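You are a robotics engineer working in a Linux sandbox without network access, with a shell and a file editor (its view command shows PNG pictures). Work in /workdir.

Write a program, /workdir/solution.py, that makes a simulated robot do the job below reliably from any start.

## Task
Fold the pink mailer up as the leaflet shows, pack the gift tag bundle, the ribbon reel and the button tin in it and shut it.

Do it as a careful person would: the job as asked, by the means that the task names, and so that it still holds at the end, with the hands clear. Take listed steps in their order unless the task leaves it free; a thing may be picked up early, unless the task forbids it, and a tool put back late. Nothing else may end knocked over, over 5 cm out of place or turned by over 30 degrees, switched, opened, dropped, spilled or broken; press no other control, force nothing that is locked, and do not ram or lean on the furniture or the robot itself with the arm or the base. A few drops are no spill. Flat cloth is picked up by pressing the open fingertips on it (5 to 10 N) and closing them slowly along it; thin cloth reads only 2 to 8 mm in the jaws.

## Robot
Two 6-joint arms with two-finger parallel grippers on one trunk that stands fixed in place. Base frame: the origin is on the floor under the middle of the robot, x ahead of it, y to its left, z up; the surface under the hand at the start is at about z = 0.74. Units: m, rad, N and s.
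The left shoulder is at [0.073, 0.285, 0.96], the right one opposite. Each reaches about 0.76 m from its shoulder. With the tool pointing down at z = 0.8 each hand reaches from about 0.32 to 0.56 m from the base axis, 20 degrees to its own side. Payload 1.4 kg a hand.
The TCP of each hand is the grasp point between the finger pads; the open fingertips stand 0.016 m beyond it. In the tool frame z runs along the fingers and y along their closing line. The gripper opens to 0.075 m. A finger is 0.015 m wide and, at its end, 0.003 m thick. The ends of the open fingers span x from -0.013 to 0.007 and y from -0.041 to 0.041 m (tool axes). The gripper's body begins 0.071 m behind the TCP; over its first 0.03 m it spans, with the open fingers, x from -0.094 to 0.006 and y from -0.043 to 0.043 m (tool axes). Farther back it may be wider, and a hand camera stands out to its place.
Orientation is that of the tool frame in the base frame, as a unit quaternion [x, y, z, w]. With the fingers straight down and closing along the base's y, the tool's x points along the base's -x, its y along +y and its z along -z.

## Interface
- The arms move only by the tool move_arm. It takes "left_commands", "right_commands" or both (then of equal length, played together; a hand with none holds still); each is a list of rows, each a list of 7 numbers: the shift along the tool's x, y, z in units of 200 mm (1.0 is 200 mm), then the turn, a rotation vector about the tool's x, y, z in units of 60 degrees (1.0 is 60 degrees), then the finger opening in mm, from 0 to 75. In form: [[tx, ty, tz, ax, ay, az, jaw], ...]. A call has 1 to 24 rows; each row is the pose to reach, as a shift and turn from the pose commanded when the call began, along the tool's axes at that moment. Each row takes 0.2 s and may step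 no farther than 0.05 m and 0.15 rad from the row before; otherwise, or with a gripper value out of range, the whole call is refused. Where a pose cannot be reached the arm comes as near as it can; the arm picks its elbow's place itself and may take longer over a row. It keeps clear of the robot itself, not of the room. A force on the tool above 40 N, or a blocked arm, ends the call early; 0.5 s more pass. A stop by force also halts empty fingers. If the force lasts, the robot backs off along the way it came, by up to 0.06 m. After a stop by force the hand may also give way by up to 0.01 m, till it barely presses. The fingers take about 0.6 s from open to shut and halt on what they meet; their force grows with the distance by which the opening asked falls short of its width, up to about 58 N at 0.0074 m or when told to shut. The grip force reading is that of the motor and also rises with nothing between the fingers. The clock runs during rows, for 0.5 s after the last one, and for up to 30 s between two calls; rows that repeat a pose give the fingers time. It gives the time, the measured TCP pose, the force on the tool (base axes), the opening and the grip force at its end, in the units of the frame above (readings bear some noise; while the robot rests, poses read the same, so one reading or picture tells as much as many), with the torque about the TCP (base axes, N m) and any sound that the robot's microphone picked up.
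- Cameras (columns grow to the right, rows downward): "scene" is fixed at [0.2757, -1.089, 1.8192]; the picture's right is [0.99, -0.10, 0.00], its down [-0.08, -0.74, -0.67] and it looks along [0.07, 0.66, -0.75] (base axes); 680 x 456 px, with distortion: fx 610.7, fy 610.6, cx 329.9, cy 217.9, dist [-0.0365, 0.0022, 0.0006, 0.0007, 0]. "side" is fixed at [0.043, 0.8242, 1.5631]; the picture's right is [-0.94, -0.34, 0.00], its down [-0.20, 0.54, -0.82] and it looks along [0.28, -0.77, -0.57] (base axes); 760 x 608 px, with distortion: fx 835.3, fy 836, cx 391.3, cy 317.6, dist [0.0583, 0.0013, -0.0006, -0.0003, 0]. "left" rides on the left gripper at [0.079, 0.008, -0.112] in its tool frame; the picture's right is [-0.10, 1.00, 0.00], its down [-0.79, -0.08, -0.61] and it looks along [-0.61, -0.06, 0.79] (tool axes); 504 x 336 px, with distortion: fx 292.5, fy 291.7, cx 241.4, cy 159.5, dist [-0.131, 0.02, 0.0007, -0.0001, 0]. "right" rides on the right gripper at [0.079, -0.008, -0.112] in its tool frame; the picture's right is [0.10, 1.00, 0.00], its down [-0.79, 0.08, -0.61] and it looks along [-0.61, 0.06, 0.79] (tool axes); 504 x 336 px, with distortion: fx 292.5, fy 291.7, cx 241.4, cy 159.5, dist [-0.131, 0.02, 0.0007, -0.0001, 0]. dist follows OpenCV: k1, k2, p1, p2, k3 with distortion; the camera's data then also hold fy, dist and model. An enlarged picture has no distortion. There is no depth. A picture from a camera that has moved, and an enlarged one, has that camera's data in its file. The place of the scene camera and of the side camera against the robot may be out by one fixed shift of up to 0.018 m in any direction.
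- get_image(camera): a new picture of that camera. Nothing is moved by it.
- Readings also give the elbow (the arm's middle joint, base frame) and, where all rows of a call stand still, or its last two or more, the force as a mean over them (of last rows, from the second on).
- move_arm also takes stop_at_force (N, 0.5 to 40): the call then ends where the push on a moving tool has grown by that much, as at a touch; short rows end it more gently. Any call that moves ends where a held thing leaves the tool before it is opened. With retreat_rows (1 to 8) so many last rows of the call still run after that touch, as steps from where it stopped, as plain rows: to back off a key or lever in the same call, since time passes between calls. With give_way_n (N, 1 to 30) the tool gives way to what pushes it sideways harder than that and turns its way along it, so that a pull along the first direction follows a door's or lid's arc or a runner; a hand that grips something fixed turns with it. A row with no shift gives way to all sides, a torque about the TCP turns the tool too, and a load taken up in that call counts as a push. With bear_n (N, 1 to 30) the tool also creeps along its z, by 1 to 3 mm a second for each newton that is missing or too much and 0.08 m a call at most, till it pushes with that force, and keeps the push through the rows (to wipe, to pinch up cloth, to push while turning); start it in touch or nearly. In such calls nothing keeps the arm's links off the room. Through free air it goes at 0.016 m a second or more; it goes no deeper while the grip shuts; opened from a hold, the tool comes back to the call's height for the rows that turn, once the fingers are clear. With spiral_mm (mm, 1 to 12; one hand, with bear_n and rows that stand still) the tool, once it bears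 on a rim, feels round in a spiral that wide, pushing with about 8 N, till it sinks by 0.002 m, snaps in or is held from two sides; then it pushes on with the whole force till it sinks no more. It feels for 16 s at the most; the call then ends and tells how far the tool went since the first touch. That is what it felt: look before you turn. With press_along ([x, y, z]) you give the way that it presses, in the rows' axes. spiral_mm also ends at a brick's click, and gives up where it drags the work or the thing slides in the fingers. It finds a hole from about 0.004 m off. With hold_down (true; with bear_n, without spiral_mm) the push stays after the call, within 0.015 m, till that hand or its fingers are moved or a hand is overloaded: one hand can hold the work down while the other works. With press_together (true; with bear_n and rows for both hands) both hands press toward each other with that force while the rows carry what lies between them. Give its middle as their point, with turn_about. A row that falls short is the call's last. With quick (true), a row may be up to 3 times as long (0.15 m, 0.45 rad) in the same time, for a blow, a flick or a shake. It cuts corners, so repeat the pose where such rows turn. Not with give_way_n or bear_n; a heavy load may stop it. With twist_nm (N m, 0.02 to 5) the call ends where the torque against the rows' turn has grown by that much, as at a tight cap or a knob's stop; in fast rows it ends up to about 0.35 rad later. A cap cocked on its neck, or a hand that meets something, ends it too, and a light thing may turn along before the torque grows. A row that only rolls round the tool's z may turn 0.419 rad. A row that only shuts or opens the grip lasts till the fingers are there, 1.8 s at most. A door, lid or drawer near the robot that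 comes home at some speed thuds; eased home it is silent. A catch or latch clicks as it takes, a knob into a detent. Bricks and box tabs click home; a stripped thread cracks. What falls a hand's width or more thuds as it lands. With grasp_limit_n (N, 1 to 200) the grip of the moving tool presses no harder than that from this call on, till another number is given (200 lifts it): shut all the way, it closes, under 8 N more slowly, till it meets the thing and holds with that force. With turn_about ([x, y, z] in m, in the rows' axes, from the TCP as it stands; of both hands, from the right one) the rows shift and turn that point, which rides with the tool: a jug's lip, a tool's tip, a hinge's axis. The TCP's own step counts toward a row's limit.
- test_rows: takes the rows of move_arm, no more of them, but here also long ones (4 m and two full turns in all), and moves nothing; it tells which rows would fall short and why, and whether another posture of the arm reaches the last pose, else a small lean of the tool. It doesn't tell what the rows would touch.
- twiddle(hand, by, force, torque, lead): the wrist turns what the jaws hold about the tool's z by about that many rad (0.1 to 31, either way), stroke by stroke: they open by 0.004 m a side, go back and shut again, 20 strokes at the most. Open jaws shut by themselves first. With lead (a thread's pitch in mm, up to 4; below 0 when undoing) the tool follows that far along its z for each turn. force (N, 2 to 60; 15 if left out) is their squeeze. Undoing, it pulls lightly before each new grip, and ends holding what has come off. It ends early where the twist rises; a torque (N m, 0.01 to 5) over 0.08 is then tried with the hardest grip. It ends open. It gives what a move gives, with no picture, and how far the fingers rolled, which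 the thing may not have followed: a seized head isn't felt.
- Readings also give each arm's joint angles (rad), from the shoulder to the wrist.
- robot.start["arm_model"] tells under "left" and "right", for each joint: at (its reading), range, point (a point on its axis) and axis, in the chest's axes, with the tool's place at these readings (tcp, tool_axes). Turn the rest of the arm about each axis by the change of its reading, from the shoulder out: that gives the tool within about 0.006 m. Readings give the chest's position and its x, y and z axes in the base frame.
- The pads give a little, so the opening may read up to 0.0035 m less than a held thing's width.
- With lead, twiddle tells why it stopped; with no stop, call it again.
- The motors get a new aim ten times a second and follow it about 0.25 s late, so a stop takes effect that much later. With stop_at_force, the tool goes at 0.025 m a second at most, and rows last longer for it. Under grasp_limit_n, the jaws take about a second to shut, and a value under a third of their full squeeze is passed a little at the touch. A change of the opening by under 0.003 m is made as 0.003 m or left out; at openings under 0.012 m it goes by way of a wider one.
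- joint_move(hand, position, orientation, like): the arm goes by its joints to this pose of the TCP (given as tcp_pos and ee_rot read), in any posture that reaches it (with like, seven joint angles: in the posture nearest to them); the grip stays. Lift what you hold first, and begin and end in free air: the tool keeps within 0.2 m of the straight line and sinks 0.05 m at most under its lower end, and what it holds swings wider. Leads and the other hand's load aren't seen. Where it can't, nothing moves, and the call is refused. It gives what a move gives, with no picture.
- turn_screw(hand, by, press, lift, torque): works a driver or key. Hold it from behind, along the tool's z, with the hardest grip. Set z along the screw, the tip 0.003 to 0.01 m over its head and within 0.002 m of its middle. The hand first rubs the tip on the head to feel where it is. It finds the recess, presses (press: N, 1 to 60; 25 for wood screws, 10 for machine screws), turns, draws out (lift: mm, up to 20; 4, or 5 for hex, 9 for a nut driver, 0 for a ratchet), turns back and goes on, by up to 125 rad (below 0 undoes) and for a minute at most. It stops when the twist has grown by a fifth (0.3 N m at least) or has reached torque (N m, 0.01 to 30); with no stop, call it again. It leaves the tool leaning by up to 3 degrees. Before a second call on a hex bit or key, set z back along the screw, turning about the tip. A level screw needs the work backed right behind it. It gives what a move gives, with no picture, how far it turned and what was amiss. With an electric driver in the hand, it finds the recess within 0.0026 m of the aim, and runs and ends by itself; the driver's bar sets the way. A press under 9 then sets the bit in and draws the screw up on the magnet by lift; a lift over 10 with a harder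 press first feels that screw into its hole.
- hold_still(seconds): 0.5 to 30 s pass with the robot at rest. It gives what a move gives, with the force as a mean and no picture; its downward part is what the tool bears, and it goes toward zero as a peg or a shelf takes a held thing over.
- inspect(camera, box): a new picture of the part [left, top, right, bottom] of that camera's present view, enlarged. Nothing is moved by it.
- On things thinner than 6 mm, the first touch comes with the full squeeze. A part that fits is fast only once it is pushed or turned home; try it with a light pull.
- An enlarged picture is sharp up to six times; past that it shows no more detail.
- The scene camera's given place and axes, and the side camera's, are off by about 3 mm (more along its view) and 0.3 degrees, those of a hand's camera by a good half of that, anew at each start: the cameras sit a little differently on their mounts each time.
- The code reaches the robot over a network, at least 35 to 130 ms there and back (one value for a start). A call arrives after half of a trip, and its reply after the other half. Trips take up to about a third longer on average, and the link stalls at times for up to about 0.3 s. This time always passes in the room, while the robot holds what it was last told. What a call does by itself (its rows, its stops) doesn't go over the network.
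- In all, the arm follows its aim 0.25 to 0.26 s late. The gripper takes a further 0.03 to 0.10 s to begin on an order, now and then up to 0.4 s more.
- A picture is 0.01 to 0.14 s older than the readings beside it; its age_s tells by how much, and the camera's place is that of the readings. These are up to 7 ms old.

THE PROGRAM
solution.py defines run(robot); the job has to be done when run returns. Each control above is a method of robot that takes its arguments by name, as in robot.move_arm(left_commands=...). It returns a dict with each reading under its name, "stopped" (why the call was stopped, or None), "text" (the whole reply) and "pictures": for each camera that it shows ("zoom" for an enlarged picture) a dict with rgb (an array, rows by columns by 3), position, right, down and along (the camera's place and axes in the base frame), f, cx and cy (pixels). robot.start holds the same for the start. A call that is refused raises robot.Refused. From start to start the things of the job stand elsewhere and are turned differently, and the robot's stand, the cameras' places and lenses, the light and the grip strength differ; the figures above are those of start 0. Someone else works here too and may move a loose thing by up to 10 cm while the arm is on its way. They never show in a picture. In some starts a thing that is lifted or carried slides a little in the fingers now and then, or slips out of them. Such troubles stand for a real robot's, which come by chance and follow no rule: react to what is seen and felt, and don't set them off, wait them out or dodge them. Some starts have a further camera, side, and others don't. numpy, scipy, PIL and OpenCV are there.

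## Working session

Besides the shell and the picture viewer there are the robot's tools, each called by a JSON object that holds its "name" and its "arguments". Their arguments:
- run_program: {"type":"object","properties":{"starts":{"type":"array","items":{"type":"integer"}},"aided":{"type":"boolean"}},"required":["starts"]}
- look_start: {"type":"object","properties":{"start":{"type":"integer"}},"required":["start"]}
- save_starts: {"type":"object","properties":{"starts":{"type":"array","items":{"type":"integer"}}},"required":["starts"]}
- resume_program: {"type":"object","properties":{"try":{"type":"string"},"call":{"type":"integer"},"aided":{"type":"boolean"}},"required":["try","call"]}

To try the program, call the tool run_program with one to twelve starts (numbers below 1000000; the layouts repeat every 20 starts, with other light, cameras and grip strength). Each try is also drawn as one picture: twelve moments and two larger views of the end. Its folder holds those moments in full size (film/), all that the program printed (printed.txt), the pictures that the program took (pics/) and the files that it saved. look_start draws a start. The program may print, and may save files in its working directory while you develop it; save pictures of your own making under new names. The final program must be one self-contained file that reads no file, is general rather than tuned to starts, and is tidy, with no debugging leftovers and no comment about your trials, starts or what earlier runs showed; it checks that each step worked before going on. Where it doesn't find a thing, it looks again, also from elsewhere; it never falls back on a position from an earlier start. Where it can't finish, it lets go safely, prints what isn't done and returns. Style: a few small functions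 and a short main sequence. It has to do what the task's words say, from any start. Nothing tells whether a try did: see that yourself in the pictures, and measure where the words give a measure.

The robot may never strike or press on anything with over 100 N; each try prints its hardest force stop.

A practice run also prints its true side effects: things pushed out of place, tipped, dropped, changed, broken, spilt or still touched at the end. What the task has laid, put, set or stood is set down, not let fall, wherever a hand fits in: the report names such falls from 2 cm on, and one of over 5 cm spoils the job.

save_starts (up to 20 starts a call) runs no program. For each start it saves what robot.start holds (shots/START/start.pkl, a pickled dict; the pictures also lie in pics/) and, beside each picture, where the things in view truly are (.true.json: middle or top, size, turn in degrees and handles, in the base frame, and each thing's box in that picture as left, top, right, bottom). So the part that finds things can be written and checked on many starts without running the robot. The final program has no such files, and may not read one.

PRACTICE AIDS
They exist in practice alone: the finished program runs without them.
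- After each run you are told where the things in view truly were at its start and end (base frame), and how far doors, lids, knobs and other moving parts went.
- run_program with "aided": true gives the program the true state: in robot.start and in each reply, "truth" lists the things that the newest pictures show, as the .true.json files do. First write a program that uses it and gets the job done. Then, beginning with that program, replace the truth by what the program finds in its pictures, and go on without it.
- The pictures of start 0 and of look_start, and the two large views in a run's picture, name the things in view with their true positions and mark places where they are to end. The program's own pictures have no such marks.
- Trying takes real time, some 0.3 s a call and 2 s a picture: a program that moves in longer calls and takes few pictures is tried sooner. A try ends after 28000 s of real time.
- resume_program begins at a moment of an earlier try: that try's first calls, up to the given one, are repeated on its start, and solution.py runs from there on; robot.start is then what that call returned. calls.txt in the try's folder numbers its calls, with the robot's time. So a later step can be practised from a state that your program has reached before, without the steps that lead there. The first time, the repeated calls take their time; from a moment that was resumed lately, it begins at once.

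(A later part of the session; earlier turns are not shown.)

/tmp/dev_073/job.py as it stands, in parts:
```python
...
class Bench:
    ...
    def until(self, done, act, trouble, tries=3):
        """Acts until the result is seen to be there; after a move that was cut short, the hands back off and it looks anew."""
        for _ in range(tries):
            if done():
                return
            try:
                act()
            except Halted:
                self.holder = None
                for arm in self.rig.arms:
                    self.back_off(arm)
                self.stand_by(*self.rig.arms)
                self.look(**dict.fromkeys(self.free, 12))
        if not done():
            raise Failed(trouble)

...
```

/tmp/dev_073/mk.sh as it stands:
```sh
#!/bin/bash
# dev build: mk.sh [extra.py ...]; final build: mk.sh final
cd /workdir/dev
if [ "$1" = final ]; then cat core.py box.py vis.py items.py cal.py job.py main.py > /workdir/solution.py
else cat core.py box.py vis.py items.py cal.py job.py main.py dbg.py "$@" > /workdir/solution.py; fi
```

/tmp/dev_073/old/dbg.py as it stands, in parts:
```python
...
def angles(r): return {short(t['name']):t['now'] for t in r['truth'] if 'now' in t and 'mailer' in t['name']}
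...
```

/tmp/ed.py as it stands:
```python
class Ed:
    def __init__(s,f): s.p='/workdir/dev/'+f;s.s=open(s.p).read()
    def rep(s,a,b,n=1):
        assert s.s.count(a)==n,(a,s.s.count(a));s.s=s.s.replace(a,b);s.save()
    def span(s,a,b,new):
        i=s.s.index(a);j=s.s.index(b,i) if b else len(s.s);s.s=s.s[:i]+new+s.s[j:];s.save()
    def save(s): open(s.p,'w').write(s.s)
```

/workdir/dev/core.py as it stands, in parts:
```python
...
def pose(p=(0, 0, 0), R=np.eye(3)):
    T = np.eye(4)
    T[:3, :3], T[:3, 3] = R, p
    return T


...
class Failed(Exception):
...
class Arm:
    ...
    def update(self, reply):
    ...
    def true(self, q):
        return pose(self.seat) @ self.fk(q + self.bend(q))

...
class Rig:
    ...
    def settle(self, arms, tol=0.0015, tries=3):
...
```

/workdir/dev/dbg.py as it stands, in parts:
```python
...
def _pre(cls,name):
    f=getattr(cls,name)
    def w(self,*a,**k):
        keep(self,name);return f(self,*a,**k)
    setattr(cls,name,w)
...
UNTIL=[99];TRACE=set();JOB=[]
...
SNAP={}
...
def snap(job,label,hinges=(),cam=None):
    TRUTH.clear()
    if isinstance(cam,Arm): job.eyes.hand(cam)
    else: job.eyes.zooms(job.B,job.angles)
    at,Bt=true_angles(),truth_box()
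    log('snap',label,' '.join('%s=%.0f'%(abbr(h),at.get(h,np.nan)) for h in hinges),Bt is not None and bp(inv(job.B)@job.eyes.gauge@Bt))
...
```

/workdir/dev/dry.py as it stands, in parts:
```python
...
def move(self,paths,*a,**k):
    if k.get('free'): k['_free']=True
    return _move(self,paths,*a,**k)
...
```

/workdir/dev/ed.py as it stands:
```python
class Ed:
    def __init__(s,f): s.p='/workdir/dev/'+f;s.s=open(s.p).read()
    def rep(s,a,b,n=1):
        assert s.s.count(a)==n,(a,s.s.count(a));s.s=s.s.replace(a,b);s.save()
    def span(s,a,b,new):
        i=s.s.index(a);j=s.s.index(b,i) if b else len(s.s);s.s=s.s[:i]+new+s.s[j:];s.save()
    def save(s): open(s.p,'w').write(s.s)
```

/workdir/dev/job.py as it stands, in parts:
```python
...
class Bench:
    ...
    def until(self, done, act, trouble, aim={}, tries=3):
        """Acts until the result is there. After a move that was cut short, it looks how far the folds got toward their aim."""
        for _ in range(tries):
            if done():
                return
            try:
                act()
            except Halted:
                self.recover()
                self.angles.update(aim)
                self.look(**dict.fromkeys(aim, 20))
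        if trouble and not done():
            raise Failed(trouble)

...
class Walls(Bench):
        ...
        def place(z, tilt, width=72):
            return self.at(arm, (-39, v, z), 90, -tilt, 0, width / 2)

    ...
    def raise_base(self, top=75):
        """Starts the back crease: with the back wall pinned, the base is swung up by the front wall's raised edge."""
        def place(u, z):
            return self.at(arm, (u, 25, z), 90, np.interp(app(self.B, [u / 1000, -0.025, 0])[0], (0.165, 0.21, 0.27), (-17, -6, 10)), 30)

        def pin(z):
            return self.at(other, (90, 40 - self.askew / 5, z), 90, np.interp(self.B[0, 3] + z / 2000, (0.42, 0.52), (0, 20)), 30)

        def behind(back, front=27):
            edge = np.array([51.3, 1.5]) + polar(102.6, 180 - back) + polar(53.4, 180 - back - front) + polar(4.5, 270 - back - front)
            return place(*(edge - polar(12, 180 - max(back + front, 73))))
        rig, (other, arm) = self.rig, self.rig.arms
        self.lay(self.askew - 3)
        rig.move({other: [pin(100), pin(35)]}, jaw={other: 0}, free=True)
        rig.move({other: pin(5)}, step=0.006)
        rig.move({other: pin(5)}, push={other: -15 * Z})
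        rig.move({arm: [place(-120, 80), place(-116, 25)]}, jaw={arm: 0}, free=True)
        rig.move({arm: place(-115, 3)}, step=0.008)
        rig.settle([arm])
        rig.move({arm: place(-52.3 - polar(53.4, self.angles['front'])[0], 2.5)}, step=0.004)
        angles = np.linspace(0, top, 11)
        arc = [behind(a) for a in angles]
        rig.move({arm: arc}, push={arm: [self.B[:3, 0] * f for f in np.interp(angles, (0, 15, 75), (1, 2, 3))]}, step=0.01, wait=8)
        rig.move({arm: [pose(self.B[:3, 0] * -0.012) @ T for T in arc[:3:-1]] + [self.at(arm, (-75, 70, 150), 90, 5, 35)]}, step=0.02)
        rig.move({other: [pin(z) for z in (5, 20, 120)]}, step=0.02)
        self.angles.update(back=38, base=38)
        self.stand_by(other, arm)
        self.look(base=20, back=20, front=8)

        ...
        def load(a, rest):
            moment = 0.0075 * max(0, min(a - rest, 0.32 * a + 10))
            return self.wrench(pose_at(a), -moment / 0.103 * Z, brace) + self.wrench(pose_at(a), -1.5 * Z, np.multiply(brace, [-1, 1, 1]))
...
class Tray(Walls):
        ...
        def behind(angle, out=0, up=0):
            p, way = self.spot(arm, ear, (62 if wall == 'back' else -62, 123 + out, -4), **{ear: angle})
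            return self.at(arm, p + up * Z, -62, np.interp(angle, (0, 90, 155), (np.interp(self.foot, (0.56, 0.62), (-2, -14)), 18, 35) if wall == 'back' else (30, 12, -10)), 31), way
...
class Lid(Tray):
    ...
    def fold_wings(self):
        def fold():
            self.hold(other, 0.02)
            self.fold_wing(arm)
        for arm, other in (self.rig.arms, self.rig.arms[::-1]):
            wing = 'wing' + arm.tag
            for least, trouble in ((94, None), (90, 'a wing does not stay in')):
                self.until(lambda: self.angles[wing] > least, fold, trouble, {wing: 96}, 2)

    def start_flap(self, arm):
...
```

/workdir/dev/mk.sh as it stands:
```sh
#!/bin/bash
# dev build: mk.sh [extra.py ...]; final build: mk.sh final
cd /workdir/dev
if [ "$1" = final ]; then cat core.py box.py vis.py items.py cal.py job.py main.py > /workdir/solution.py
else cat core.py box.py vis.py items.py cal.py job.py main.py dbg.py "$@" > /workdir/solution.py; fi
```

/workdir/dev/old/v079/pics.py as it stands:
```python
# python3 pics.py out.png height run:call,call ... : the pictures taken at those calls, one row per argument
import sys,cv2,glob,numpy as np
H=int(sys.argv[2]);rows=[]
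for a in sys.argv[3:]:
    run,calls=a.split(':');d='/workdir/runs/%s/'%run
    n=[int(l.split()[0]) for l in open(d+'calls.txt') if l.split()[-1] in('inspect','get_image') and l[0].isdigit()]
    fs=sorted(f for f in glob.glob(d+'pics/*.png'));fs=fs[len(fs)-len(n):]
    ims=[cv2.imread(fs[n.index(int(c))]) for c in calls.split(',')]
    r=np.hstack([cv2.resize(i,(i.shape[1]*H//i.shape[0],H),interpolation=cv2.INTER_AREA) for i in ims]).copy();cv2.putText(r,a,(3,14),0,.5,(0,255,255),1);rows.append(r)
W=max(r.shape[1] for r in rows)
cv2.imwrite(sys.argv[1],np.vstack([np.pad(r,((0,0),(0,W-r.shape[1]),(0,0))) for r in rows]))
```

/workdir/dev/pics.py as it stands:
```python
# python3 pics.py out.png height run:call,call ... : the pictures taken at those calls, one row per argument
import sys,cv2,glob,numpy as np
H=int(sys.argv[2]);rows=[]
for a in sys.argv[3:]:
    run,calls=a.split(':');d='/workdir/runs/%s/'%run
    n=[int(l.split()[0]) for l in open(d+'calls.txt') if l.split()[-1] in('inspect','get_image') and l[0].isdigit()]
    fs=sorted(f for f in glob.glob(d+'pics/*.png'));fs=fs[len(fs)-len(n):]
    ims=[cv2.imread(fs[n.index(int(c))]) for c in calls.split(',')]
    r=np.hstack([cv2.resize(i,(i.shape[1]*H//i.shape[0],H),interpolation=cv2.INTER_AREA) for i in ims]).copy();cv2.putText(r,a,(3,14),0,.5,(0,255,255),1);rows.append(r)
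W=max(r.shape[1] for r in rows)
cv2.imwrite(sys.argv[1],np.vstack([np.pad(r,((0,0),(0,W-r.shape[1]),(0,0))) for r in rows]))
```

```bash
cd /workdir/runs; for d in 07[5-9]_start*; do s=${d##*start}; if [ $((s%20)) = 18 ]; then echo == $d; grep -E "look (flip_front|raise_base|fold_front)|FAILED|done" $d/log.txt | sed -E 's/err\([-0-9. ]+\)//' | cut -c1-170; fi; done; cat /workdir/dev/cal.py
```

```text
== 075_start78
 167 look flip_front/look (275.4 4.9 -26.5) 
 179 FAILED a move was cut short @ fold_walls/back_off/move/play t=176 real=316 front=0 feL=0 oL=0 tL=1 iL=0 feR=0 back=-0 beL=0 oR=0 tR=1 beR=0 base=0
== 078_start98
 138 look flip_front/look (303.8 -3.6 39.8) 
 152 look flip_front/look (301.8 -5.7 39.3)  front=12/12
 186 look raise_base/look (302.4 -6.4 39.3)  base=-0/0 front=13/? back=1/0
 208 FAILED the back crease does not give @ fold_walls t=224 real=400 beL=0 iR=0 tR=1 wL=0 oL=0 tL=0 oR=0 iL=0 feR=0 back=0 lid=0 base=0
== 079_start118
 154 look flip_front/look (320.0 -4.3 50.4) 
 168 look flip_front/look (316.7 -8.8 49.7) moved(-5.5 -0.4 -0.7)  front=3/3
 190 look flip_front/look (329.1 -1.4 55.6) 
 202 look flip_front/look (329.4 -0.7 55.3)  front=11/12
 217 look raise_base/look (329.7 -1.0 55.6)  base=7/7 front=23/? back=8/7
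 231 look raise_base/look (330.2 -0.9 56.0)  base=9/9 front=23/? back=9/8
 252 FAILED the back crease does not give @ fold_walls t=288 real=528 iR=-0 beL=0 tR=1 feR=0 oL=1 oR=1 tL=-1 back=8 wL=0 iL=-1 feL=0 lid=1 base=9


def easy(arm, p, yaw=0, lean=0):
    """The fingertip at p, leaning away from the shoulder by lean degrees, or more where the reach asks for it."""
    out = np.r_[(p - arm.points[0])[:2], 0]
    lean = np.clip((np.linalg.norm(out) + 0.5 * (p[2] - TABLE) - 0.44) / 0.0042, lean, 55)
    return pose(p, rot(np.cross(out, Z), lean) @ rot(Z, yaw) @ DOWN)


class Eyes:
    """The cameras, and what their pictures of the flat blank tell about the arms' true joint angles."""

    FAR = (0.025, 0.016, 0.01, 0.006, 0.004, 0.002, 0.002)

    def __init__(self, rig):
        self.rig = rig
        self.fixed = {k: prepared(c, np.eye(4), None) for k, c in rig.robot.start['pictures'].items() if k not in SIDES}
        self.shift = {k: np.eye(4) for k in self.fixed}
        self.doubt = (0.012, 0.006)
        self.views, self.places = [], []

    def hand(self, arm, doubt=(0.002, 0.008)):
        cam = self.rig.robot.get_image(camera=arm.side)['pictures'][arm.side]
        return prepared(cam, arm.true(arm.q) @ arm.mount @ inv(arm.read), doubt)

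    def zooms(self, B, angles):
        """Enlarged pictures of the mailer from the fixed cameras."""
        P = np.concatenate([app(B @ T, RIMS[name][0]) for name, T in frames(angles).items()])
        cams = {}
        for name, cam in self.fixed.items():
            u = project(carried(cam, self.shift[name]), P)
            box = np.array([u.min(0) - 20, u.max(0) + 20]).clip(0, cam['red'].shape[::-1])
            if np.ptp(box, axis=0).min() > 50:
                cam = self.rig.robot.inspect(camera=name, box=[int(x) for x in box.ravel()])['pictures']['zoom']
                cams[name] = prepared(cam, self.shift[name], self.doubt)
        return cams

    def around(self):
        whole = [prepared(self.rig.robot.get_image(camera=k)['pictures'][k], T, self.doubt) for k, T in self.shift.items()]
        return whole + [self.hand(a) for a in self.rig.arms]

    def close(self, B, angles):
        return [*self.zooms(B, angles).values()] + [self.hand(a) for a in self.rig.arms]

    def measure(self, B, angles, before, loose):
        """The mailer's place and folds. The search starts from what is expected, then from folds partway
        back to those before, then from wherever the mailer has got to."""
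        def attempt(B, s):
            guess = {h: a + s * (before[h] - a) * (h in unsure) for h, a in angles.items()}
            if all(gap(B, P)[0] > 0.003 or max(abs(guess[h] - g[h]) for h in g) > 5 for P, g in tried):
                tried.append((B, guess))
                place, now, _, _, share = fit_mailer(cams, B, guess, loose, reaches=self.FAR[1:])
                counts = np.array([tally(share, h) for h in ('base', *unsure)])
                surprise = sum(abs(now[h] - angles[h]) / loose[h] for h in unsure)
                fits.append((np.dot(counts[0], [1.4, -0.4]) - 10 * surprise, min((counts[:, 0] + 5) / (counts[:, 1] + 5)), place, now))
        cams, tried, fits, unsure = self.close(B, angles), [], [], [h for h in loose if loose[h] > 5]
        for moved in (False, True):
            for s in (0, 0.25, 0.5, 0.75, 1, -0.25):
                attempt(B, s)
            _, share, place, now = max(fits, key=lambda f: f[0])
            if share > 0.45 or moved:
                return place, now
            B = find_mailer(self.around(), now, B)
            cams, tried, fits = self.close(B, now), [], []
            attempt(place, 0)

    def against_blank(self, cam, B, keep_turn=False):
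        """The correction of a camera that makes its picture show the flat blank at B, and how sure it is; or None."""
        found = find_mailer([cam], {}, B)
        for guess in (B, pose(found[:3, 3], B[:3, :3]) if keep_turn else found):
            _, _, (shift,), info, share = fit_mailer([cam], guess, {}, {}, (1e-6, 1e-6), self.FAR)
            good, every = tally(share)
            if good > 50 and good > 0.55 * every:
                turn = np.kron(np.eye(2), guess[:3, :3])
                return B @ inv(guess) @ shift, turn.T @ np.linalg.inv(info)[3:, 3:] @ turn
        return None

    def sight(self, arm):
        """Notes where the hand's camera truly is against the flat blank."""
        cam, B = self.hand(arm, (0.015, 0.06)), self.places[-1]
        seen = self.against_blank(cam, B)
        if seen:
            shift, doubt = inv(B) @ seen[0], seen[1] + np.diag(np.repeat([0.0007, 0.003], 3) ** 2)
            self.views.append((arm, arm.q, len(self.places) - 1, shift @ arm.true(arm.q) @ arm.mount,
                               app(shift, cam['position']), np.linalg.inv(np.linalg.cholesky(doubt))))

    def calibrate(self):
        """Finds the joints' offsets, the cameras' seats and the blank's places that best explain all sights; gives each sight's misfit."""
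        arms, start = self.rig.arms, list(self.places)
        sigma = np.r_[np.tile(np.r_[0.01, 0.012, 0.012, 0.05, 0.04, 0.03, 0.012, 0.012, 0.008, [0.0016] * 3, [0.003] * 3], 2),
                      np.tile([0.03, 0.03, 0.1], len(start))]

        def misfit(x):
            x = x * sigma
            for arm, part in zip(arms, x[:30].reshape(2, 15)):
                arm.offset, arm.seat, arm.mount = part[:6], part[6:9], nudge(part[9:], np.array([0.079, 0, -0.112]))
            self.places = [nudge(np.r_[d[:2], 0, 0, 0, d[2]], B[:3, 3]) @ B for d, B in zip(x[30:].reshape(-1, 3), start)]
            out = [x / sigma]
            for arm, q, k, T, pivot, weight in self.views:
                D = inv(self.places[k]) @ arm.true(q) @ arm.mount @ inv(T)
                out.append(weight @ np.r_[app(D, pivot) - pivot, logm(D)])
            return np.concatenate(out)
        rest = misfit(least_squares(misfit, np.zeros(len(sigma)), loss='soft_l1', f_scale=2).x)
        for arm in arms:
            arm.goal = arm.tip()
        return np.sqrt((rest[len(sigma):].reshape(-1, 6) ** 2).mean(1))

    def survey(self, B, views):
        """Looks at the flat blank from several sides with both hands, sets all cameras right by it and gives its place."""
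        self.places.append(B)
        for p, yaw, lean, inward in views:
            centre = np.r_[max(B[0, 3], 0.36), B[1:3, 3]]
            poses = {a: easy(a, centre + np.multiply(p, [1, a.sign, 1]) / 1000, yaw * a.sign, lean) for a in self.rig.arms}
            self.rig.move({a: about(T[:3, 3], rot(X, -inward * a.sign)) @ T for a, T in poses.items()}, free=True)
            old = len(self.views)
            for a in self.rig.arms:
                self.sight(a)
            if self.calibrate()[old:].max(initial=0) > 5:
                self.places.append(self.places[-1])
                self.views[old:] = [(*v[:2], len(self.places) - 1, *v[3:]) for v in self.views[old:]]
                if self.calibrate()[old:].max() > 5:
                    del self.views[old:], self.places[-1]
                    self.calibrate()
            B = self.places[-1]
        return B

    def align(self, B):
        """Sets the fixed cameras right by the flat blank at B."""
        self.doubt = (0.012, 0.006)
        for name, cam in self.zooms(B, {}).items():
            seen = self.against_blank(cam, B, keep_turn=True)
            if seen:
                self.shift[name] = seen[0] @ self.shift[name]
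        self.doubt = (0.001, 0.001)
```

```bash
cd /workdir/dev; cat > e1.py <<'E'
from ed import Ed
j=Ed('job.py')
j.span("        rig.move({arm: [place(-120, 80), place(-116, 25)]}","        rig.move({arm: [pose(self.B[:3, 0] * -0.012)","""        rig.move({arm: [place(-122, 80), place(-120, 25)]}, jaw={arm: 0}, free=True)
        rig.move({arm: place(-117, 7)}, step=0.008)
        rig.settle([arm])
        rig.move({arm: place(-100, 6)}, push={arm: 2.5 * self.B[:3, 0]}, step=0.004)
        arc = [behind(a) for a in np.linspace(0, top, 11)]
        rig.move({arm: arc}, push={arm: [f * self.B[:3, 0] for f in np.linspace(2.5, 3, 11)]}, step=0.01, wait=8)
""")
j.rep("""            for least, trouble in ((94, None), (90, 'a wing does not stay in')):
                self.until(lambda: self.angles[wing] > least, fold, trouble, {wing: 96}, 2)
""","""            self.until(lambda: self.angles[wing] > 87, fold, 'a wing does not stay in', {wing: 96})
""")
j.rep("""        if trouble and not done():""","""        if not done():""")
E
python3 e1.py; grep -n "until(" job.py main.py | cut -c1-200
cat > x2.py <<'E'
TRACE|={'raise_base'}
SNAP.update(raise_base=('front','back','base'))
UNTIL[0]=3
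E
./mk.sh x2.py
```

```text
job.py:90:    def until(self, done, act, trouble, aim={}, tries=3):
job.py:210:            self.until(placed, drag, 'the blank does not slide into place', tries=4)
job.py:325:        self.until(past('front', 9), self.flip_front, 'the front wall does not come off the table', {'front': 20}, 6)
job.py:326:        self.until(past('back', 15), self.raise_base, 'the back crease does not give', {'back': 38, 'base': 38})
job.py:327:        self.until(past('front', 65), self.fold_front, 'the front wall does not stay up', {'front': 88, 'back': 30, 'base': 0})
job.py:328:        self.until(past('back', 65), self.fold_back, 'the back wall does not stay up', {'back': 87, 'back earL': -10})
job.py:372:            self.until(lambda: min(self.angles[e] for e in ears) >= 65, fold, 'an ear does not stay in', dict.fromkeys(ears, 88))
job.py:450:            self.until(lambda: self.rig.clicks > clicks and self.angles[parts[0]] > 75, fold,
job.py:498:            self.until(lambda: self.angles[wing] > 87, fold, 'a wing does not stay in', {wing: 96})
job.py:615:        self.until(lambda: self.angles['flap'] > 40, lambda: self.start_flap(arm), 'the tuck flap does not bend', {'flap': 50})
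job.py:616:        self.until(lambda: self.angles['lid'] > 18, lambda: self.start_lid(arm), 'the lid does not bend', {'lid': 30, 'flap': 82})
job.py:617:        self.until(lambda: self.angles['lid'] > 85, close, 'the lid does not stay shut', tries=5)
main.py:84:        self.until(clear, lambda: self.put_aside(max(inside, key=lambda name: abs(self.loose[name][1, 3]))), 'there is no room to fold', tries=7)
main.py:191:            self.until(lambda: self.taken and self.in_tray(), lambda: self.stow(name, side), 'the %s does not get into the mailer' % name, tries=7)
```

{"name": "resume_program", "arguments": {"try": "084_start138", "call": 87, "aided": true}}

```text
start 138: the program ran to its end; ended at 296 s after 196 calls; force stops 0; side effects: none; picture: runs/086_start138/film.png
truly, at the start (base frame, m): pink mailer middle [0.274, 0.033, 0.741], turned -74.0 degrees; gift tag bundle middle [0.354, 0.294, 0.748], turned 140.0 degrees; pink mailer inside top [0.278, 0.034, 0.743], turned -74.0 degrees; ribbon reel middle [0.241, -0.234, 0.748], turned 152.0 degrees; button tin middle [0.258, -0.353, 0.748], turned 28.0 degrees; pink mailer left outer wall middle [0.241, 0.149, 0.741], turned to -0.0 degrees (shut 90.0, open 0.0); pink mailer right inner wall middle [0.325, -0.138, 0.741], turned to 0.0 degrees (shut 90.0, open 0.0); pink mailer front wall middle [0.2, 0.012, 0.741], turned to 0.0 degrees (shut 90.0, open 0.0); pink mailer back wall middle [0.349, 0.055, 0.741], turned to -0.0 degrees (shut 90.0, open 0.0); pink mailer left front ear middle [0.169, 0.12, 0.741], turned to -0.0 degrees (shut 90.0, open 0.0); pink mailer left back ear middle [0.316, 0.163, 0.741], turned to 0.0 degrees (shut 90.0, open 0.0); pink mailer left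 wall top middle [0.232, 0.177, 0.741], turned to -0.0 degrees (shut 90.0, open 0.0); pink mailer right wall top middle [0.316, -0.11, 0.741], turned to -0.0 degrees (shut 90.0, open 0.0); pink mailer left inner wall middle [0.224, 0.205, 0.741], turned to -0.0 degrees (shut 90.0, open 0.0); pink mailer right outer wall middle [0.308, -0.082, 0.741], turned to -0.0 degrees (shut 90.0, open 0.0); pink mailer right front ear middle [0.232, -0.096, 0.741], turned to -0.0 degrees (shut 90.0, open 0.0)
truly, at the end (base frame, m): pink mailer middle [0.322, -0.006, 0.75], turned -36.0 degrees; gift tag bundle middle [0.367, 0.327, 0.748], turned 140.0 degrees; pink mailer inside top [0.324, -0.002, 0.751], turned -36.0 degrees; ribbon reel middle [0.367, -0.33, 0.748], turned 153.0 degrees; button tin middle [0.258, -0.353, 0.748], turned 28.0 degrees; pink mailer right inner wall middle [0.466, -0.111, 0.751], turned to -0.0 degrees (shut 90.0, open 0.0); pink mailer left back ear middle [0.276, 0.122, 0.742], turned to 0.3 degrees (shut 90.0, open 0.0); pink mailer right wall top middle [0.443, -0.094, 0.751], turned to 0.6 degrees (shut 90.0, open 0.0); pink mailer right front ear middle [0.37, -0.13, 0.773], turned to 0.2 degrees (shut 90.0, open 0.0); pink mailer left outer wall middle [0.225, 0.065, 0.75], turned to 1.0 degrees (shut 90.0, open 0.0); pink mailer left wall top middle [0.201, 0.083, 0.751], turned to -1.1 degrees (shut 90.0, open 0.0); pink mailer right outer wall middle [0.419, -0.076, 0.75], turned to 0.7 degrees (shut 90.0, open 0.0); pink mailer left lid wing middle [0.331, 0.179, 0.742], turned to 0.4 degrees (shut 90.0, open 0.0); pink mailer back wall middle [0.367, 0.057, 0.742], turned to 9.3 degrees (shut 90.0, open 0.0); pink mailer left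 inner wall middle [0.177, 0.1, 0.75], turned to -1.4 degrees (shut 90.0, open 0.0); pink mailer left front ear middle [0.189, 0.003, 0.773], turned to 0.2 degrees (shut 90.0, open 0.0)
truly, parts that move: pink mailer left outer wall turns from 90 (shut) to 0 (open) degrees: -0 at the start, -0 to 1 on the way, 1 at the end; pink mailer right inner wall turns from 90 (shut) to 0 (open) degrees: 0 at the start, 0 to 0 on the way, -0 at the end; pink mailer front wall turns from 90 (shut) to 0 (open) degrees: 0 at the start, 0 to 37.2 on the way, 25.1 at the end; pink mailer back wall turns from 90 (shut) to 0 (open) degrees: -0 at the start, -0 to 9.3 on the way, 9.3 at the end; pink mailer left front ear turns from 90 (shut) to 0 (open) degrees: -0 at the start, -0 to 0.2 on the way, 0.2 at the end; pink mailer left back ear turns from 90 (shut) to 0 (open) degrees: 0 at the start, 0 to 0.3 on the way, 0.3 at the end; pink mailer left wall top turns from 90 (shut) to 0 (open) degrees: -0 at the start, -1.1 to 0.7 on the way, -1.1 at the end; pink mailer right wall top turns from 90 (shut) to 0 (open) degrees: -0 at the start, -0 to 0.7 on the way, 0.6 at the end
FAILED the back crease does not give @ fold_walls
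```

```bash
cd /workdir/runs; cut -c1-170 086_start138/log.txt | head -50
```

```text
  87 RESUMED /workdir/runs/084_start138/ck1_87.json 0.1313
  92 look drag/look (292.4 -0.5 -1.5) err(-0.3 0.2 0.0)
 103 look drag/look (318.2 -1.0 48.9) moved(-7.3 14.5 -11.0) err(-0.1 -2.1 0.4)
 109 look flip_front/look (315.9 -1.1 48.1) err(-1.7 -0.4 -0.4)
 122 look flip_front/look (312.2 -5.8 47.6) moved(-6.0 -0.4 -0.5) err(-0.7 -1.2 0.1) front=3/3
 127 look drag/look (312.4 -5.2 47.7) err(-0.1 -0.9 0.2)
 139 look drag/look (333.3 -0.6 54.4) moved(-2.6 1.4 1.6) err(-1.4 -1.8 -0.1)
 145 look flip_front/look (332.4 -0.5 54.3) err(-1.9 -1.0 -0.2)
 157 look flip_front/look (330.5 -4.9 53.9) moved(-4.6 -1.0 -0.4) err(0.1 -0.9 -0.6) front=3/3
 163 look flip_front/look (330.3 -5.3 53.9) err(-0.4 -0.9 -0.6)
 178 look flip_front/look (330.4 -5.2 53.8) err(-0.2 -1.0 0.3) front=15/14
 179 ~raise_base:1047 L (90 38 31) e(-0 9 -4) F(-1 0 3) w0.0
 181 snap raise_base front=14 back=-0 base=0 (0.3 1.0 -0.3)
 182 ~raise_base:1048 L (90 27 7) e(0 -2 2) F(-2 -0 4) w0.0
 184 snap raise_base front=14 back=-0 base=0 (0.3 1.0 -0.3)
 185 ~raise_base:1049 L (90 31 3) e(-0 2 -2) F(-1 -0 15) w0.0
 187 snap raise_base front=14 back=0 base=0 (0.3 1.0 -0.3)
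 188 ~raise_base:1050 R (-124 -20 26) e(-4 5 1) F(0 -1 2) w0.0
 190 snap raise_base front=14 back=-0 base=0 (0.3 1.0 -0.3)
 191 ~raise_base:1051 R (-114 -25 8) e(3 0 1) F(-2 -0 4) w0.0
 193 snap raise_base front=14 back=-0 base=0 (0.3 1.0 -0.3)
 194 ~raise_base:1052 R (-116 -25 7) e(1 -0 0) F(-2 -1 2) w0.0
 195 ~raise_base:1053 R (-101 -28 7) e(-1 -3 1) F(-10 0 4) w0.0
 197 snap raise_base front=12 back=-0 base=0 (0.3 1.0 -0.3)
 199 ~raise_base:1055 R (52 -29 149) e(23 -4 7) F(-8 3 -2) w0.0
 201 snap raise_base front=24 back=7 base=7 (-0.1 0.9 0.7)
 202 ~raise_base:1056 R (-71 -72 151) e(4 -2 1) F(-6 5 -1) w0.0
 204 snap raise_base front=24 back=7 base=7 (-0.1 0.9 0.7)
 205 ~raise_base:1057 L (89 24 123) e(-1 -5 3) F(1 0 -5) w0.0
 207 snap raise_base front=24 back=7 base=7 (-0.1 0.9 0.7)
 212 look raise_base/look (330.4 -6.3 53.9) err(-0.8 -1.6 -0.6) base=7/7 front=24/? back=8/7
 213 ~raise_base:1047 L (89 39 31) e(-1 11 -4) F(-1 0 3) w0.0
 215 snap raise_base front=nan back=7 base=7 (0.7 1.6 0.6)
 216 ~raise_base:1048 L (90 27 7) e(-0 -2 2) F(-1 -1 4) w0.0
 218 snap raise_base front=nan back=7 base=7 (0.7 1.6 0.6)
 219 ~raise_base:1049 L (90 32 3) e(-0 3 -2) F(-1 1 18) w0.0
 221 snap raise_base front=nan back=7 base=7 (0.7 1.6 0.6)
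 222 ~raise_base:1050 R (-125 -24 24) e(-5 1 -1) F(-0 -1 4) w0.0
 224 snap raise_base front=24 back=7 base=7 (0.7 1.6 0.6)
 225 ~raise_base:1051 R (-113 -26 8) e(4 -1 1) F(-2 -1 3) w0.0
 227 snap raise_base front=24 back=7 base=7 (0.7 1.6 0.6)
 228 ~raise_base:1052 R (-116 -26 7) e(1 -1 -0) F(1 -2 2) w0.0
 229 ~raise_base:1052 R (-118 -25 6) e(-1 0 -1) F(0 -1 0) w0.0
 230 ~raise_base:1053 R (-96 -27 8) e(4 -2 2) F(-10 1 3) w0.0
 232 snap raise_base front=25 back=6 base=6 (0.9 1.6 0.6)
 234 ~raise_base:1055 R (51 -29 149) e(22 -4 7) F(-10 3 -2) w0.0
 236 snap raise_base front=25 back=8 base=8 (1.2 0.8 0.6)
 237 ~raise_base:1056 R (-70 -72 151) e(5 -2 1) F(-6 6 -1) w0.0
 239 snap raise_base front=25 back=8 base=8 (1.2 0.8 0.6)
 240 ~raise_base:1057 L (90 23 123) e(0 -6 3) F(0 -0 -4) w0.0
```

```bash
cd /workdir/dev; cat > x2.py <<'E'
TRACE|={'raise_base'}
UNTIL[0]=2
_pre(Walls,'raise_base')
_mv=Rig.move
def mv(self,paths,**k):
    if k.get('wait')==8 and 'raise_base' in [f.name for f in traceback.extract_stack()]:
        (arm,p),=paths.items()
        for i in range(0,11):
            _mv(self,{arm:p[i]},push={arm:k['push'][arm][i]},step=0.01)
            snap(JOB[0],'arc %d'%i,('front','back','base','outerL','topL','innerL','lid'))
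        raise Failed('exp')
    return _mv(self,paths,**k)
Rig.move=mv
E
./mk.sh x2.py; cd ..; python3 dev/pics.py /tmp/a.png 450 086_start138:200,201; ls runs/086_start138/pics | sed -n 60,75p
```

```text
179_zoom.png
180_zoom.json
180_zoom.png
181_left.json
181_left.png
182_right.json
182_right.png
186_zoom.json
186_zoom.png
187_zoom.json
187_zoom.png
188_left.json
188_left.png
189_right.json
189_right.png
202_zoom.jsonTraceback (most recent call last):
  File "/workdir/dev/pics.py", line 8, in <module>
    ims=[cv2.imread(fs[n.index(int(c))]) for c in calls.split(',')]
                    ~~^^^^^^^^^^^^^^^^^
IndexError: list index out of range
```

View /workdir/runs/086_start138/film.png

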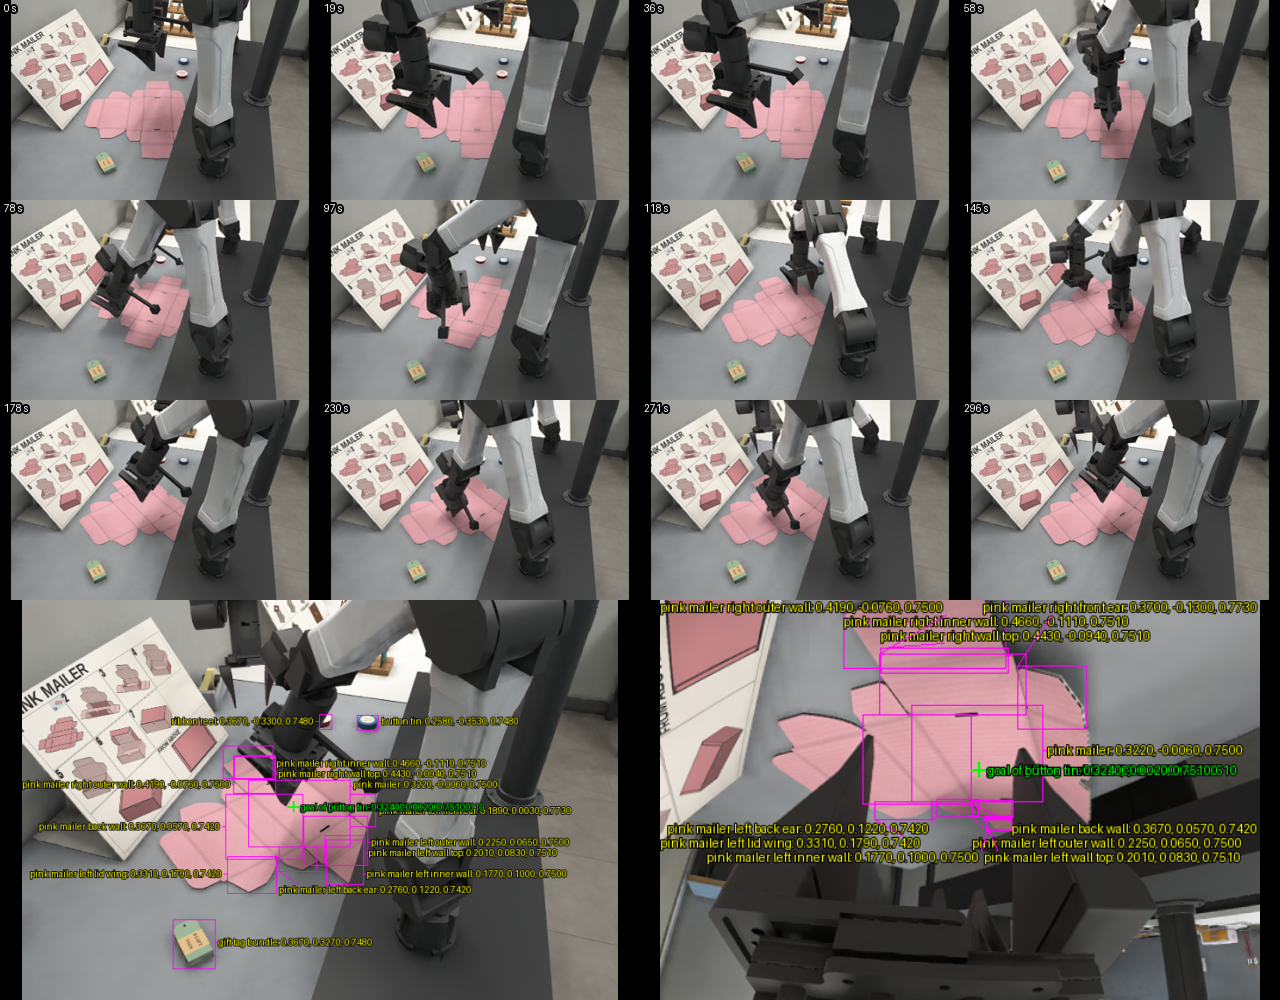

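{"name": "resume_program", "arguments": {"try": "084_start138", "call": 87, "aided": true}}

```text
start 138: the program ran to its end; ended at 233 s after 144 calls; force stops 0; side effects: mailer back is still touched; picture: runs/087_start138/film.png
truly, at the start (base frame, m): pink mailer middle [0.274, 0.033, 0.741], turned -74.0 degrees; gift tag bundle middle [0.354, 0.294, 0.748], turned 140.0 degrees; pink mailer inside top [0.278, 0.034, 0.743], turned -74.0 degrees; ribbon reel middle [0.241, -0.234, 0.748], turned 152.0 degrees; button tin middle [0.258, -0.353, 0.748], turned 28.0 degrees; pink mailer left outer wall middle [0.241, 0.149, 0.741], turned to -0.0 degrees (shut 90.0, open 0.0); pink mailer right inner wall middle [0.325, -0.138, 0.741], turned to 0.0 degrees (shut 90.0, open 0.0); pink mailer front wall middle [0.2, 0.012, 0.741], turned to 0.0 degrees (shut 90.0, open 0.0); pink mailer back wall middle [0.349, 0.055, 0.741], turned to -0.0 degrees (shut 90.0, open 0.0); pink mailer left front ear middle [0.169, 0.12, 0.741], turned to -0.0 degrees (shut 90.0, open 0.0); pink mailer left back ear middle [0.316, 0.163, 0.741], turned to 0.0 degrees (shut 90.0, open 0.0); pink mailer left wall top middle [0.232, 0.177, 0.741], turned to -0.0 degrees (shut 90.0, open 0.0); pink mailer right wall top middle [0.316, -0.11, 0.741], turned to -0.0 degrees (shut 90.0, open 0.0); pink mailer left inner wall middle [0.224, 0.205, 0.741], turned to -0.0 degrees (shut 90.0, open 0.0); pink mailer right outer wall middle [0.308, -0.082, 0.741], turned to -0.0 degrees (shut 90.0, open 0.0); pink mailer right front ear middle [0.232, -0.096, 0.741], turned to -0.0 degrees (shut 90.0, open 0.0)
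truly, at the end (base frame, m): pink mailer middle [0.317, -0.005, 0.748], turned -36.0 degrees; gift tag bundle middle [0.367, 0.327, 0.748], turned 140.0 degrees; pink mailer inside top [0.32, -0.002, 0.749], turned -36.0 degrees; ribbon reel middle [0.367, -0.33, 0.748], turned 153.0 degrees; button tin middle [0.258, -0.353, 0.748], turned 28.0 degrees; pink mailer back wall middle [0.363, 0.058, 0.741], turned to 7.3 degrees (shut 90.0, open 0.0); pink mailer left back ear middle [0.271, 0.122, 0.742], turned to 0.3 degrees (shut 90.0, open 0.0); pink mailer lid middle [0.407, 0.12, 0.742], turned to 0.8 degrees (shut 90.0, open 0.0); pink mailer left lid wing middle [0.326, 0.179, 0.742], turned to 0.4 degrees (shut 90.0, open 0.0); pink mailer left outer wall middle [0.22, 0.065, 0.749], turned to 1.1 degrees (shut 90.0, open 0.0); pink mailer left wall top middle [0.196, 0.082, 0.749], turned to -1.0 degrees (shut 90.0, open 0.0); pink mailer tuck flap middle [0.45, 0.179, 0.743], turned to -0.0 degrees (shut 90.0, open 0.0); pink mailer right back ear middle [0.453, -0.009, 0.742], turned to 0.3 degrees (shut 90.0, open 0.0); pink mailer right lid wing middle [0.49, 0.061, 0.742], turned to 0.2 degrees (shut 90.0, open 0.0); pink mailer front wall middle [0.274, -0.065, 0.768], turned to 22.7 degrees (shut 90.0, open 0.0); pink mailer left inner wall middle [0.172, 0.099, 0.748], turned to -1.2 degrees (shut 90.0, open 0.0)
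truly, parts that move: pink mailer left outer wall turns from 90 (shut) to 0 (open) degrees: -0 at the start, -0 to 1.1 on the way, 1.1 at the end; pink mailer right inner wall turns from 90 (shut) to 0 (open) degrees: 0 at the start, 0 to 0 on the way, -0 at the end; pink mailer front wall turns from 90 (shut) to 0 (open) degrees: 0 at the start, 0 to 40.9 on the way, 22.7 at the end; pink mailer back wall turns from 90 (shut) to 0 (open) degrees: -0 at the start, -0 to 33.3 on the way, 7.3 at the end; pink mailer left front ear turns from 90 (shut) to 0 (open) degrees: -0 at the start, -0 to 0.2 on the way, 0.2 at the end; pink mailer left back ear turns from 90 (shut) to 0 (open) degrees: 0 at the start, 0 to 0.3 on the way, 0.3 at the end; pink mailer left wall top turns from 90 (shut) to 0 (open) degrees: -0 at the start, -3.3 to 0.7 on the way, -1 at the end; pink mailer right wall top turns from 90 (shut) to 0 (open) degrees: -0 at the start, -0 to 0.7 on the way, 0.5 at the end
FAILED exp @ fold_walls/raise_base/mv
```

```bash
cd /workdir/runs; cut -c1-170 087_start138/log.txt | tail -32
```

```text
 189 look flip_front/look (326.1 -4.8 54.5) err(-0.1 -0.4 0.0) front=15/14
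 189 CK ck1_189 raise_base t=205
 190 ~raise_base:1047 L (88 42 29) e(-2 13 -6) F(-3 0 3) w0.0
 191 ~raise_base:1048 L (89 28 7) e(-1 -1 2) F(1 -1 4) w0.0
 192 ~raise_base:1049 L (89 33 3) e(-1 4 -2) F(-1 2 20) w0.0
 193 ~raise_base:1050 R (-124 -20 25) e(-4 5 0) F(1 -1 3) w0.0
 194 ~raise_base:1051 R (-115 -24 8) e(2 1 1) F(-1 0 3) w0.0
 195 ~raise_base:1052 R (-117 -25 7) e(0 0 0) F(-1 -0 1) w0.0
 196 ~raise_base:1053 R (-101 -28 7) e(-1 -3 1) F(-9 1 3) w0.0
 197 ~raise_base:1055 R (-101 -28 9) e(-3 -3 -1) F(-7 -2 -3) w0.0
 199 snap arc 0 front=13 back=-0 base=0 oL=0 tL=0 iL=nan lid=0 (0.1 0.4 -0.0)
 200 ~raise_base:1055 R (-97 -28 27) e(-4 -3 -3) F(-5 -2 -4) w0.0
 202 snap arc 1 front=20 back=4 base=4 oL=0 tL=0 iL=nan lid=0 (0.7 1.0 -0.0)
 203 ~raise_base:1055 R (-92 -28 45) e(-5 -3 -4) F(-5 -2 -5) w0.0
 205 snap arc 2 front=24 back=10 base=10 oL=1 tL=0 iL=nan lid=0 (0.1 1.0 -0.0)
 206 ~raise_base:1055 R (-84 -29 63) e(-6 -4 -4) F(-4 -2 -6) w0.0
 208 snap arc 3 front=29 back=15 base=15 oL=1 tL=0 iL=nan lid=0 (0.5 0.8 -0.0)
 209 ~raise_base:1055 R (-76 -29 77) e(-10 -4 -7) F(-7 -2 -4) w0.0
 211 snap arc 4 front=31 back=21 base=21 oL=1 tL=0 iL=nan lid=0 (0.3 0.6 -0.0)
 212 ~raise_base:1055 R (-63 -29 96) e(-9 -4 -3) F(-11 1 -0) w0.0
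 214 snap arc 5 front=33 back=30 base=30 oL=1 tL=0 iL=nan lid=0 (0.4 0.7 -0.0)
 215 ~raise_base:1055 R (-47 -29 108) e(-9 -4 -4) F(-12 1 -2) w0.0
 217 snap arc 6 front=41 back=33 base=34 oL=0 tL=-3 iL=nan lid=1 (0.7 1.1 -0.0)
 218 ~raise_base:1055 R (-27 -27 119) e(-4 -2 -4) F(-8 2 -3) w0.0
 220 snap arc 7 front=23 back=7 base=7 oL=1 tL=-1 iL=nan lid=1 (0.5 1.0 -0.0)
 221 ~raise_base:1055 R (14 -28 139) e(21 -3 8) F(-8 3 -2) w0.0
 223 snap arc 8 front=23 back=7 base=7 oL=1 tL=-1 iL=nan lid=1 (0.5 1.0 -0.0)
 224 ~raise_base:1055 R (36 -28 146) e(25 -3 8) F(-8 4 -1) w0.0
 226 snap arc 9 front=23 back=7 base=7 oL=1 tL=-1 iL=-1 lid=1 (0.5 1.0 -0.0)
 227 ~raise_base:1055 R (53 -28 150) e(24 -3 8) F(-9 3 -1) w0.0
 229 snap arc 10 front=23 back=7 base=7 oL=1 tL=-1 iL=-1 lid=1 (0.5 1.0 -0.0)
 231 FAILED exp @ fold_walls/raise_base/mv t=233 real=240 back=7 beL=0 lid=1 wL=0 oL=1 tL=-1 flap=-0 beR=0 wR=0 front=23 iL=-1 base=7
```

```bash
cd /workdir; python3 - <<'E'
import json,glob
for s in (18,2,0):
    for f in glob.glob('shots/%d/pics/*scene.true.json'%s)+glob.glob('shots/%d/*scene*.true.json'%s):
        d=json.load(open(f))
        d=d if isinstance(d,list) else d.get('things',d)
        print(s,[ (t['name'],t.get('centre'),t.get('size'),t.get('yaw')) for t in d if 'mailer' not in t['name'] or t['name']=='pink mailer'])
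E
grep -n "def find_leaflet" -A28 dev/items.py; grep -c STOP runs/078_start98/log.txt; grep -E "STOP|raise_base|flip" runs/078_start98/log.txt | cut -c1-200 | head -20; sed -n 1,40p dev/dry.py
```

```text
18 [('pink mailer', [0.274, 0.033, 0.741], [0.186, 0.103, 0.003], -74.0), ('gift tag bundle', [0.354, 0.294, 0.748], [0.067, 0.037, 0.016], 140.0), ('ribbon reel', [0.241, -0.234, 0.748], [0.05, 0.05, 0.016], 152.0), ('button tin', [0.258, -0.353, 0.748], [0.048, 0.048, 0.016], 28.0)]
2 [('pink mailer', [0.323, -0.071, 0.741], [0.186, 0.103, 0.003], -88.0), ('gift tag bundle', [0.275, 0.243, 0.748], [0.067, 0.037, 0.016], 82.0), ('ribbon reel', [0.437, -0.261, 0.748], [0.05, 0.05, 0.016], 76.0), ('button tin', [0.34, -0.343, 0.748], [0.048, 0.048, 0.016], 172.0)]
0 [('pink mailer', [0.334, -0.105, 0.741], [0.186, 0.103, 0.003], -94.0), ('gift tag bundle', [0.321, 0.162, 0.748], [0.067, 0.037, 0.016], -96.0), ('ribbon reel', [0.456, -0.371, 0.748], [0.05, 0.05, 0.016], 135.0), ('button tin', [0.429, -0.527, 0.748], [0.048, 0.048, 0.016], -59.0), ('cage door', [0.383, -0.793, 0.8], [0.078, 0.004, 0.11], -90.0)]
88:def find_leaflet(cams):
89-    """The x of the leaflet's foot: the nearest long, straight rise from the table's grey to white."""
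90-    xs, ys = np.arange(0.45, 0.95, 0.002), np.arange(-0.45, 0.35, 0.005)
91-    found = []
92-    for cam in cams:
93-        white = table_map(cam, cam['rgb'].min(2), xs, ys, TABLE)
94-        rise = white[8:] / (white[:-8] + 1)
95-        long = np.flatnonzero(((rise > 1.15) & (white[:-8] > 70)).mean(1) > 0.25)
96-        found += [xs[long[0] + 7]] if len(long) else []
97-    if not found:
98-        raise Failed('the leaflet is not in sight')
99-    return np.median([x for x in found if x < min(found) + 0.02])
0
 134 ~flip_front:1002 L (-74 -24 25) e(1 3 -3) F(-0 -1 2) w71.9
 138 look flip_front/look (303.8 -3.6 39.8) err(-1.3 -0.3 0.2)
 139 ~flip_front:1004 L (-76 -25 11) e(-1 2 -2) F(-0 2 4) w71.9
 140 ~flip_front:1005 L (-72 -27 12) e(3 -0 -2) F(-0 -1 -4) w71.9
 141 ~flip_front:1005 L (-75 -27 14) e(0 -0 1) F(1 3 -3) w71.9
 142 ~flip_front:1006 L (-75 -27 5) e(-0 -0 6) F(1 -2 7) w71.9
 143 ~flip_front:1007 L (-78 -26 1) e(-3 1 2) F(3 1 23) w71.6
 144 ~flip_front:1008 L (-77 -27 1) e(-2 0 2) F(0 -1 25) w64.7
 145 ~flip_front:1010 L (-62 -26 12) e(4 1 -5) F(-0 3 19) w38.6
 146 ~flip_front:1011 L (-66 -27 14) e(0 0 -3) F(1 3 19) w46.1
 147 ~flip_front:1012 L (-75 -30 90) e(-4 -3 2) F(-0 -0 -4) w47.0
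 152 look flip_front/look (301.8 -5.7 39.3) err(-0.7 0.3 -0.3) front=12/12
 153 ~raise_base:1030 L (88 50 31) e(-2 10 -4) F(0 -1 3) w0.0
 154 ~raise_base:1031 L (91 37 8) e(1 -3 3) F(0 -1 4) w0.0
 155 ~raise_base:1032 L (89 42 3) e(-1 2 -2) F(1 3 22) w0.0
 156 HEARD fold_walls/raise_base right hand out of reach, approached as far as the arm can row 22 (row 22: the arm would meet the robot's body; short by 0.014 m and 0.0 ra
 173 ~raise_base:1030 L (88 50 30) e(-2 10 -5) F(-0 -1 3) w0.0
 174 ~raise_base:1031 L (91 40 6) e(1 0 1) F(1 -0 4) w0.0
 175 ~raise_base:1032 L (91 44 4) e(1 4 -1) F(-1 4 17) w0.0
 176 ~raise_base:1033 R (-118 -26 29) e(-2 -1 4) F(1 -1 2) w0.0
# offline dry run: python3 dry.py foot [first step] ; reports the least clearances per routine
exec(open('/workdir/dev/off.py').read())
import traceback,collections
FOOT=float(sys.argv[1]);EDGE=FOOT-.405
REP=collections.OrderedDict();SWEPT=[];ROWS=[0]
Arm.lag=lambda s,q:np.zeros((2,6))
FLEX=FLEX*0
_plan=Arm.plan
def plan(s,path,push):
    s.real=_plan(s,path,0*push);return _plan(s,path,push)
Arm.plan=plan
def who():
    n=[f.name for f in traceback.extract_stack() if f.filename in('job.py','main.py','cal.py') and f.name not in('<lambda>','until','fold','stroke','carry')]
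    return '/'.join(n[-2:]) if n[-1] in('stand_by','pinch','release','slide','bend','step_aside','roll') else n[-1]
def play(self,commands,jaws={},carry=False,**o):
    w=who();rep=REP.setdefault(w,{});n=len(next(iter(commands.values())));ROWS[0]+=n+2.5
    for i in range(n):
        for a,q in commands.items():
            a.qc=q[i];r=a.real[min(i,len(a.real)-1)] if a.real else a.q;step=np.degrees(np.abs(r-a.q).max());rep['jump']=min(rep.get('jump',(99,))[0],30-step),a.tag
            a.q=r;a.jaw=jaws[a][i] if a in jaws else a.jaw;a.width=max(a.jaw,3 if w not in('pick','put_in') else job.thing-1.5);a.read=a.cmd=a.fk(a.q)
        if i%2 and i<n-1: continue
        SS={a:spheres(a,a.q,a.jaw) for a in self.arms}
        def note(k,v,txt):
            if v<rep.get(k,(1e9,))[0]: rep[k]=(v,txt+(' '+str((app(inv(job.B),a.tip()[:3,3])*1000).round()) if k in('slab','leaf','box') or w=='put_in' else ''))
        CC={a:spheres(a,a.qc,a.jaw)[0] for a in self.arms};d,p,r=min(clearance(SS[L][0],SS[R][0]),clearance(CC[L],CC[R]));note('arms',d*1000-22,SS[L][1][p]+'/'+SS[R][1][r])
        for a in commands:
            S,lab=SS[a];lab=np.array(lab);m=np.degrees(np.minimum(a.qc-a.range[:,0],a.range[:,1]-a.qc));note('joint',m.min(),a.tag+'J%d'%(m.argmin()+1))
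            note('askew',10-np.degrees(gap(a.tip(),a.goal)[1]) if i==n-1 else 99,a.tag)
            h=np.where(lab!='finger',(S[:,2]-S[:,3]-.74)*1000,999);note('table',h.min()-10,a.tag+lab[h.argmin()])
            h=np.minimum(chest(S,lab),chest(CC[a],lab));note('slab',h.min(),a.tag+lab[h.argmin()])
            h=((FOOT-S[:,0])*.883+(S[:,2]-.74)*.47-S[:,3])*1000;note('leaf',h.min(),a.tag+lab[h.argmin()])
            SWEPT.append(S[S[:,2]-S[:,3]<.74+.030])
            if o.get('_free') or w.endswith(('stand_by','step_aside','put_in','pick')):
                for pn,d in panel_dist(S,job.B,job.angles).items():
                    if (not w.endswith('stand_by') or i>0) and not(pn=='base' and w=='put_in'): note('box'+lab[d.argmin()]*(w=='put_in'),d.min(),a.tag+lab[d.argmin()]+':'+pn)
        if job.angles['front']>0 and w!='fold_front':
            P=np.concatenate([app(job.B@T,RIMS[k][0]) for k,T in frames(job.angles).items()]);note('boxleaf',(((FOOT-P[:,0])*.883+(P[:,2]-.74)*.47)*1000).min(),'')
            P=P[P[:,2]<.76];SWEPT.append(np.c_[P[::3],np.zeros(len(P[::3]))]);note('edge',(job.B[0,3]-EDGE)*1000-30,'')
    for a in commands: a.real=[]
    return True
```

```bash
cd /workdir; python3 - <<'E'
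import cv2,numpy as np
a=cv2.imread('shots/18/pics/000_scene.png');b=cv2.imread('shots/18/pics/000_side.png')
f=lambda i:cv2.resize(i,None,fx=620/i.shape[0],fy=620/i.shape[0])
cv2.imwrite('/tmp/a.png',np.hstack([f(a),f(b)]))
E
```

```text
(no output)
```

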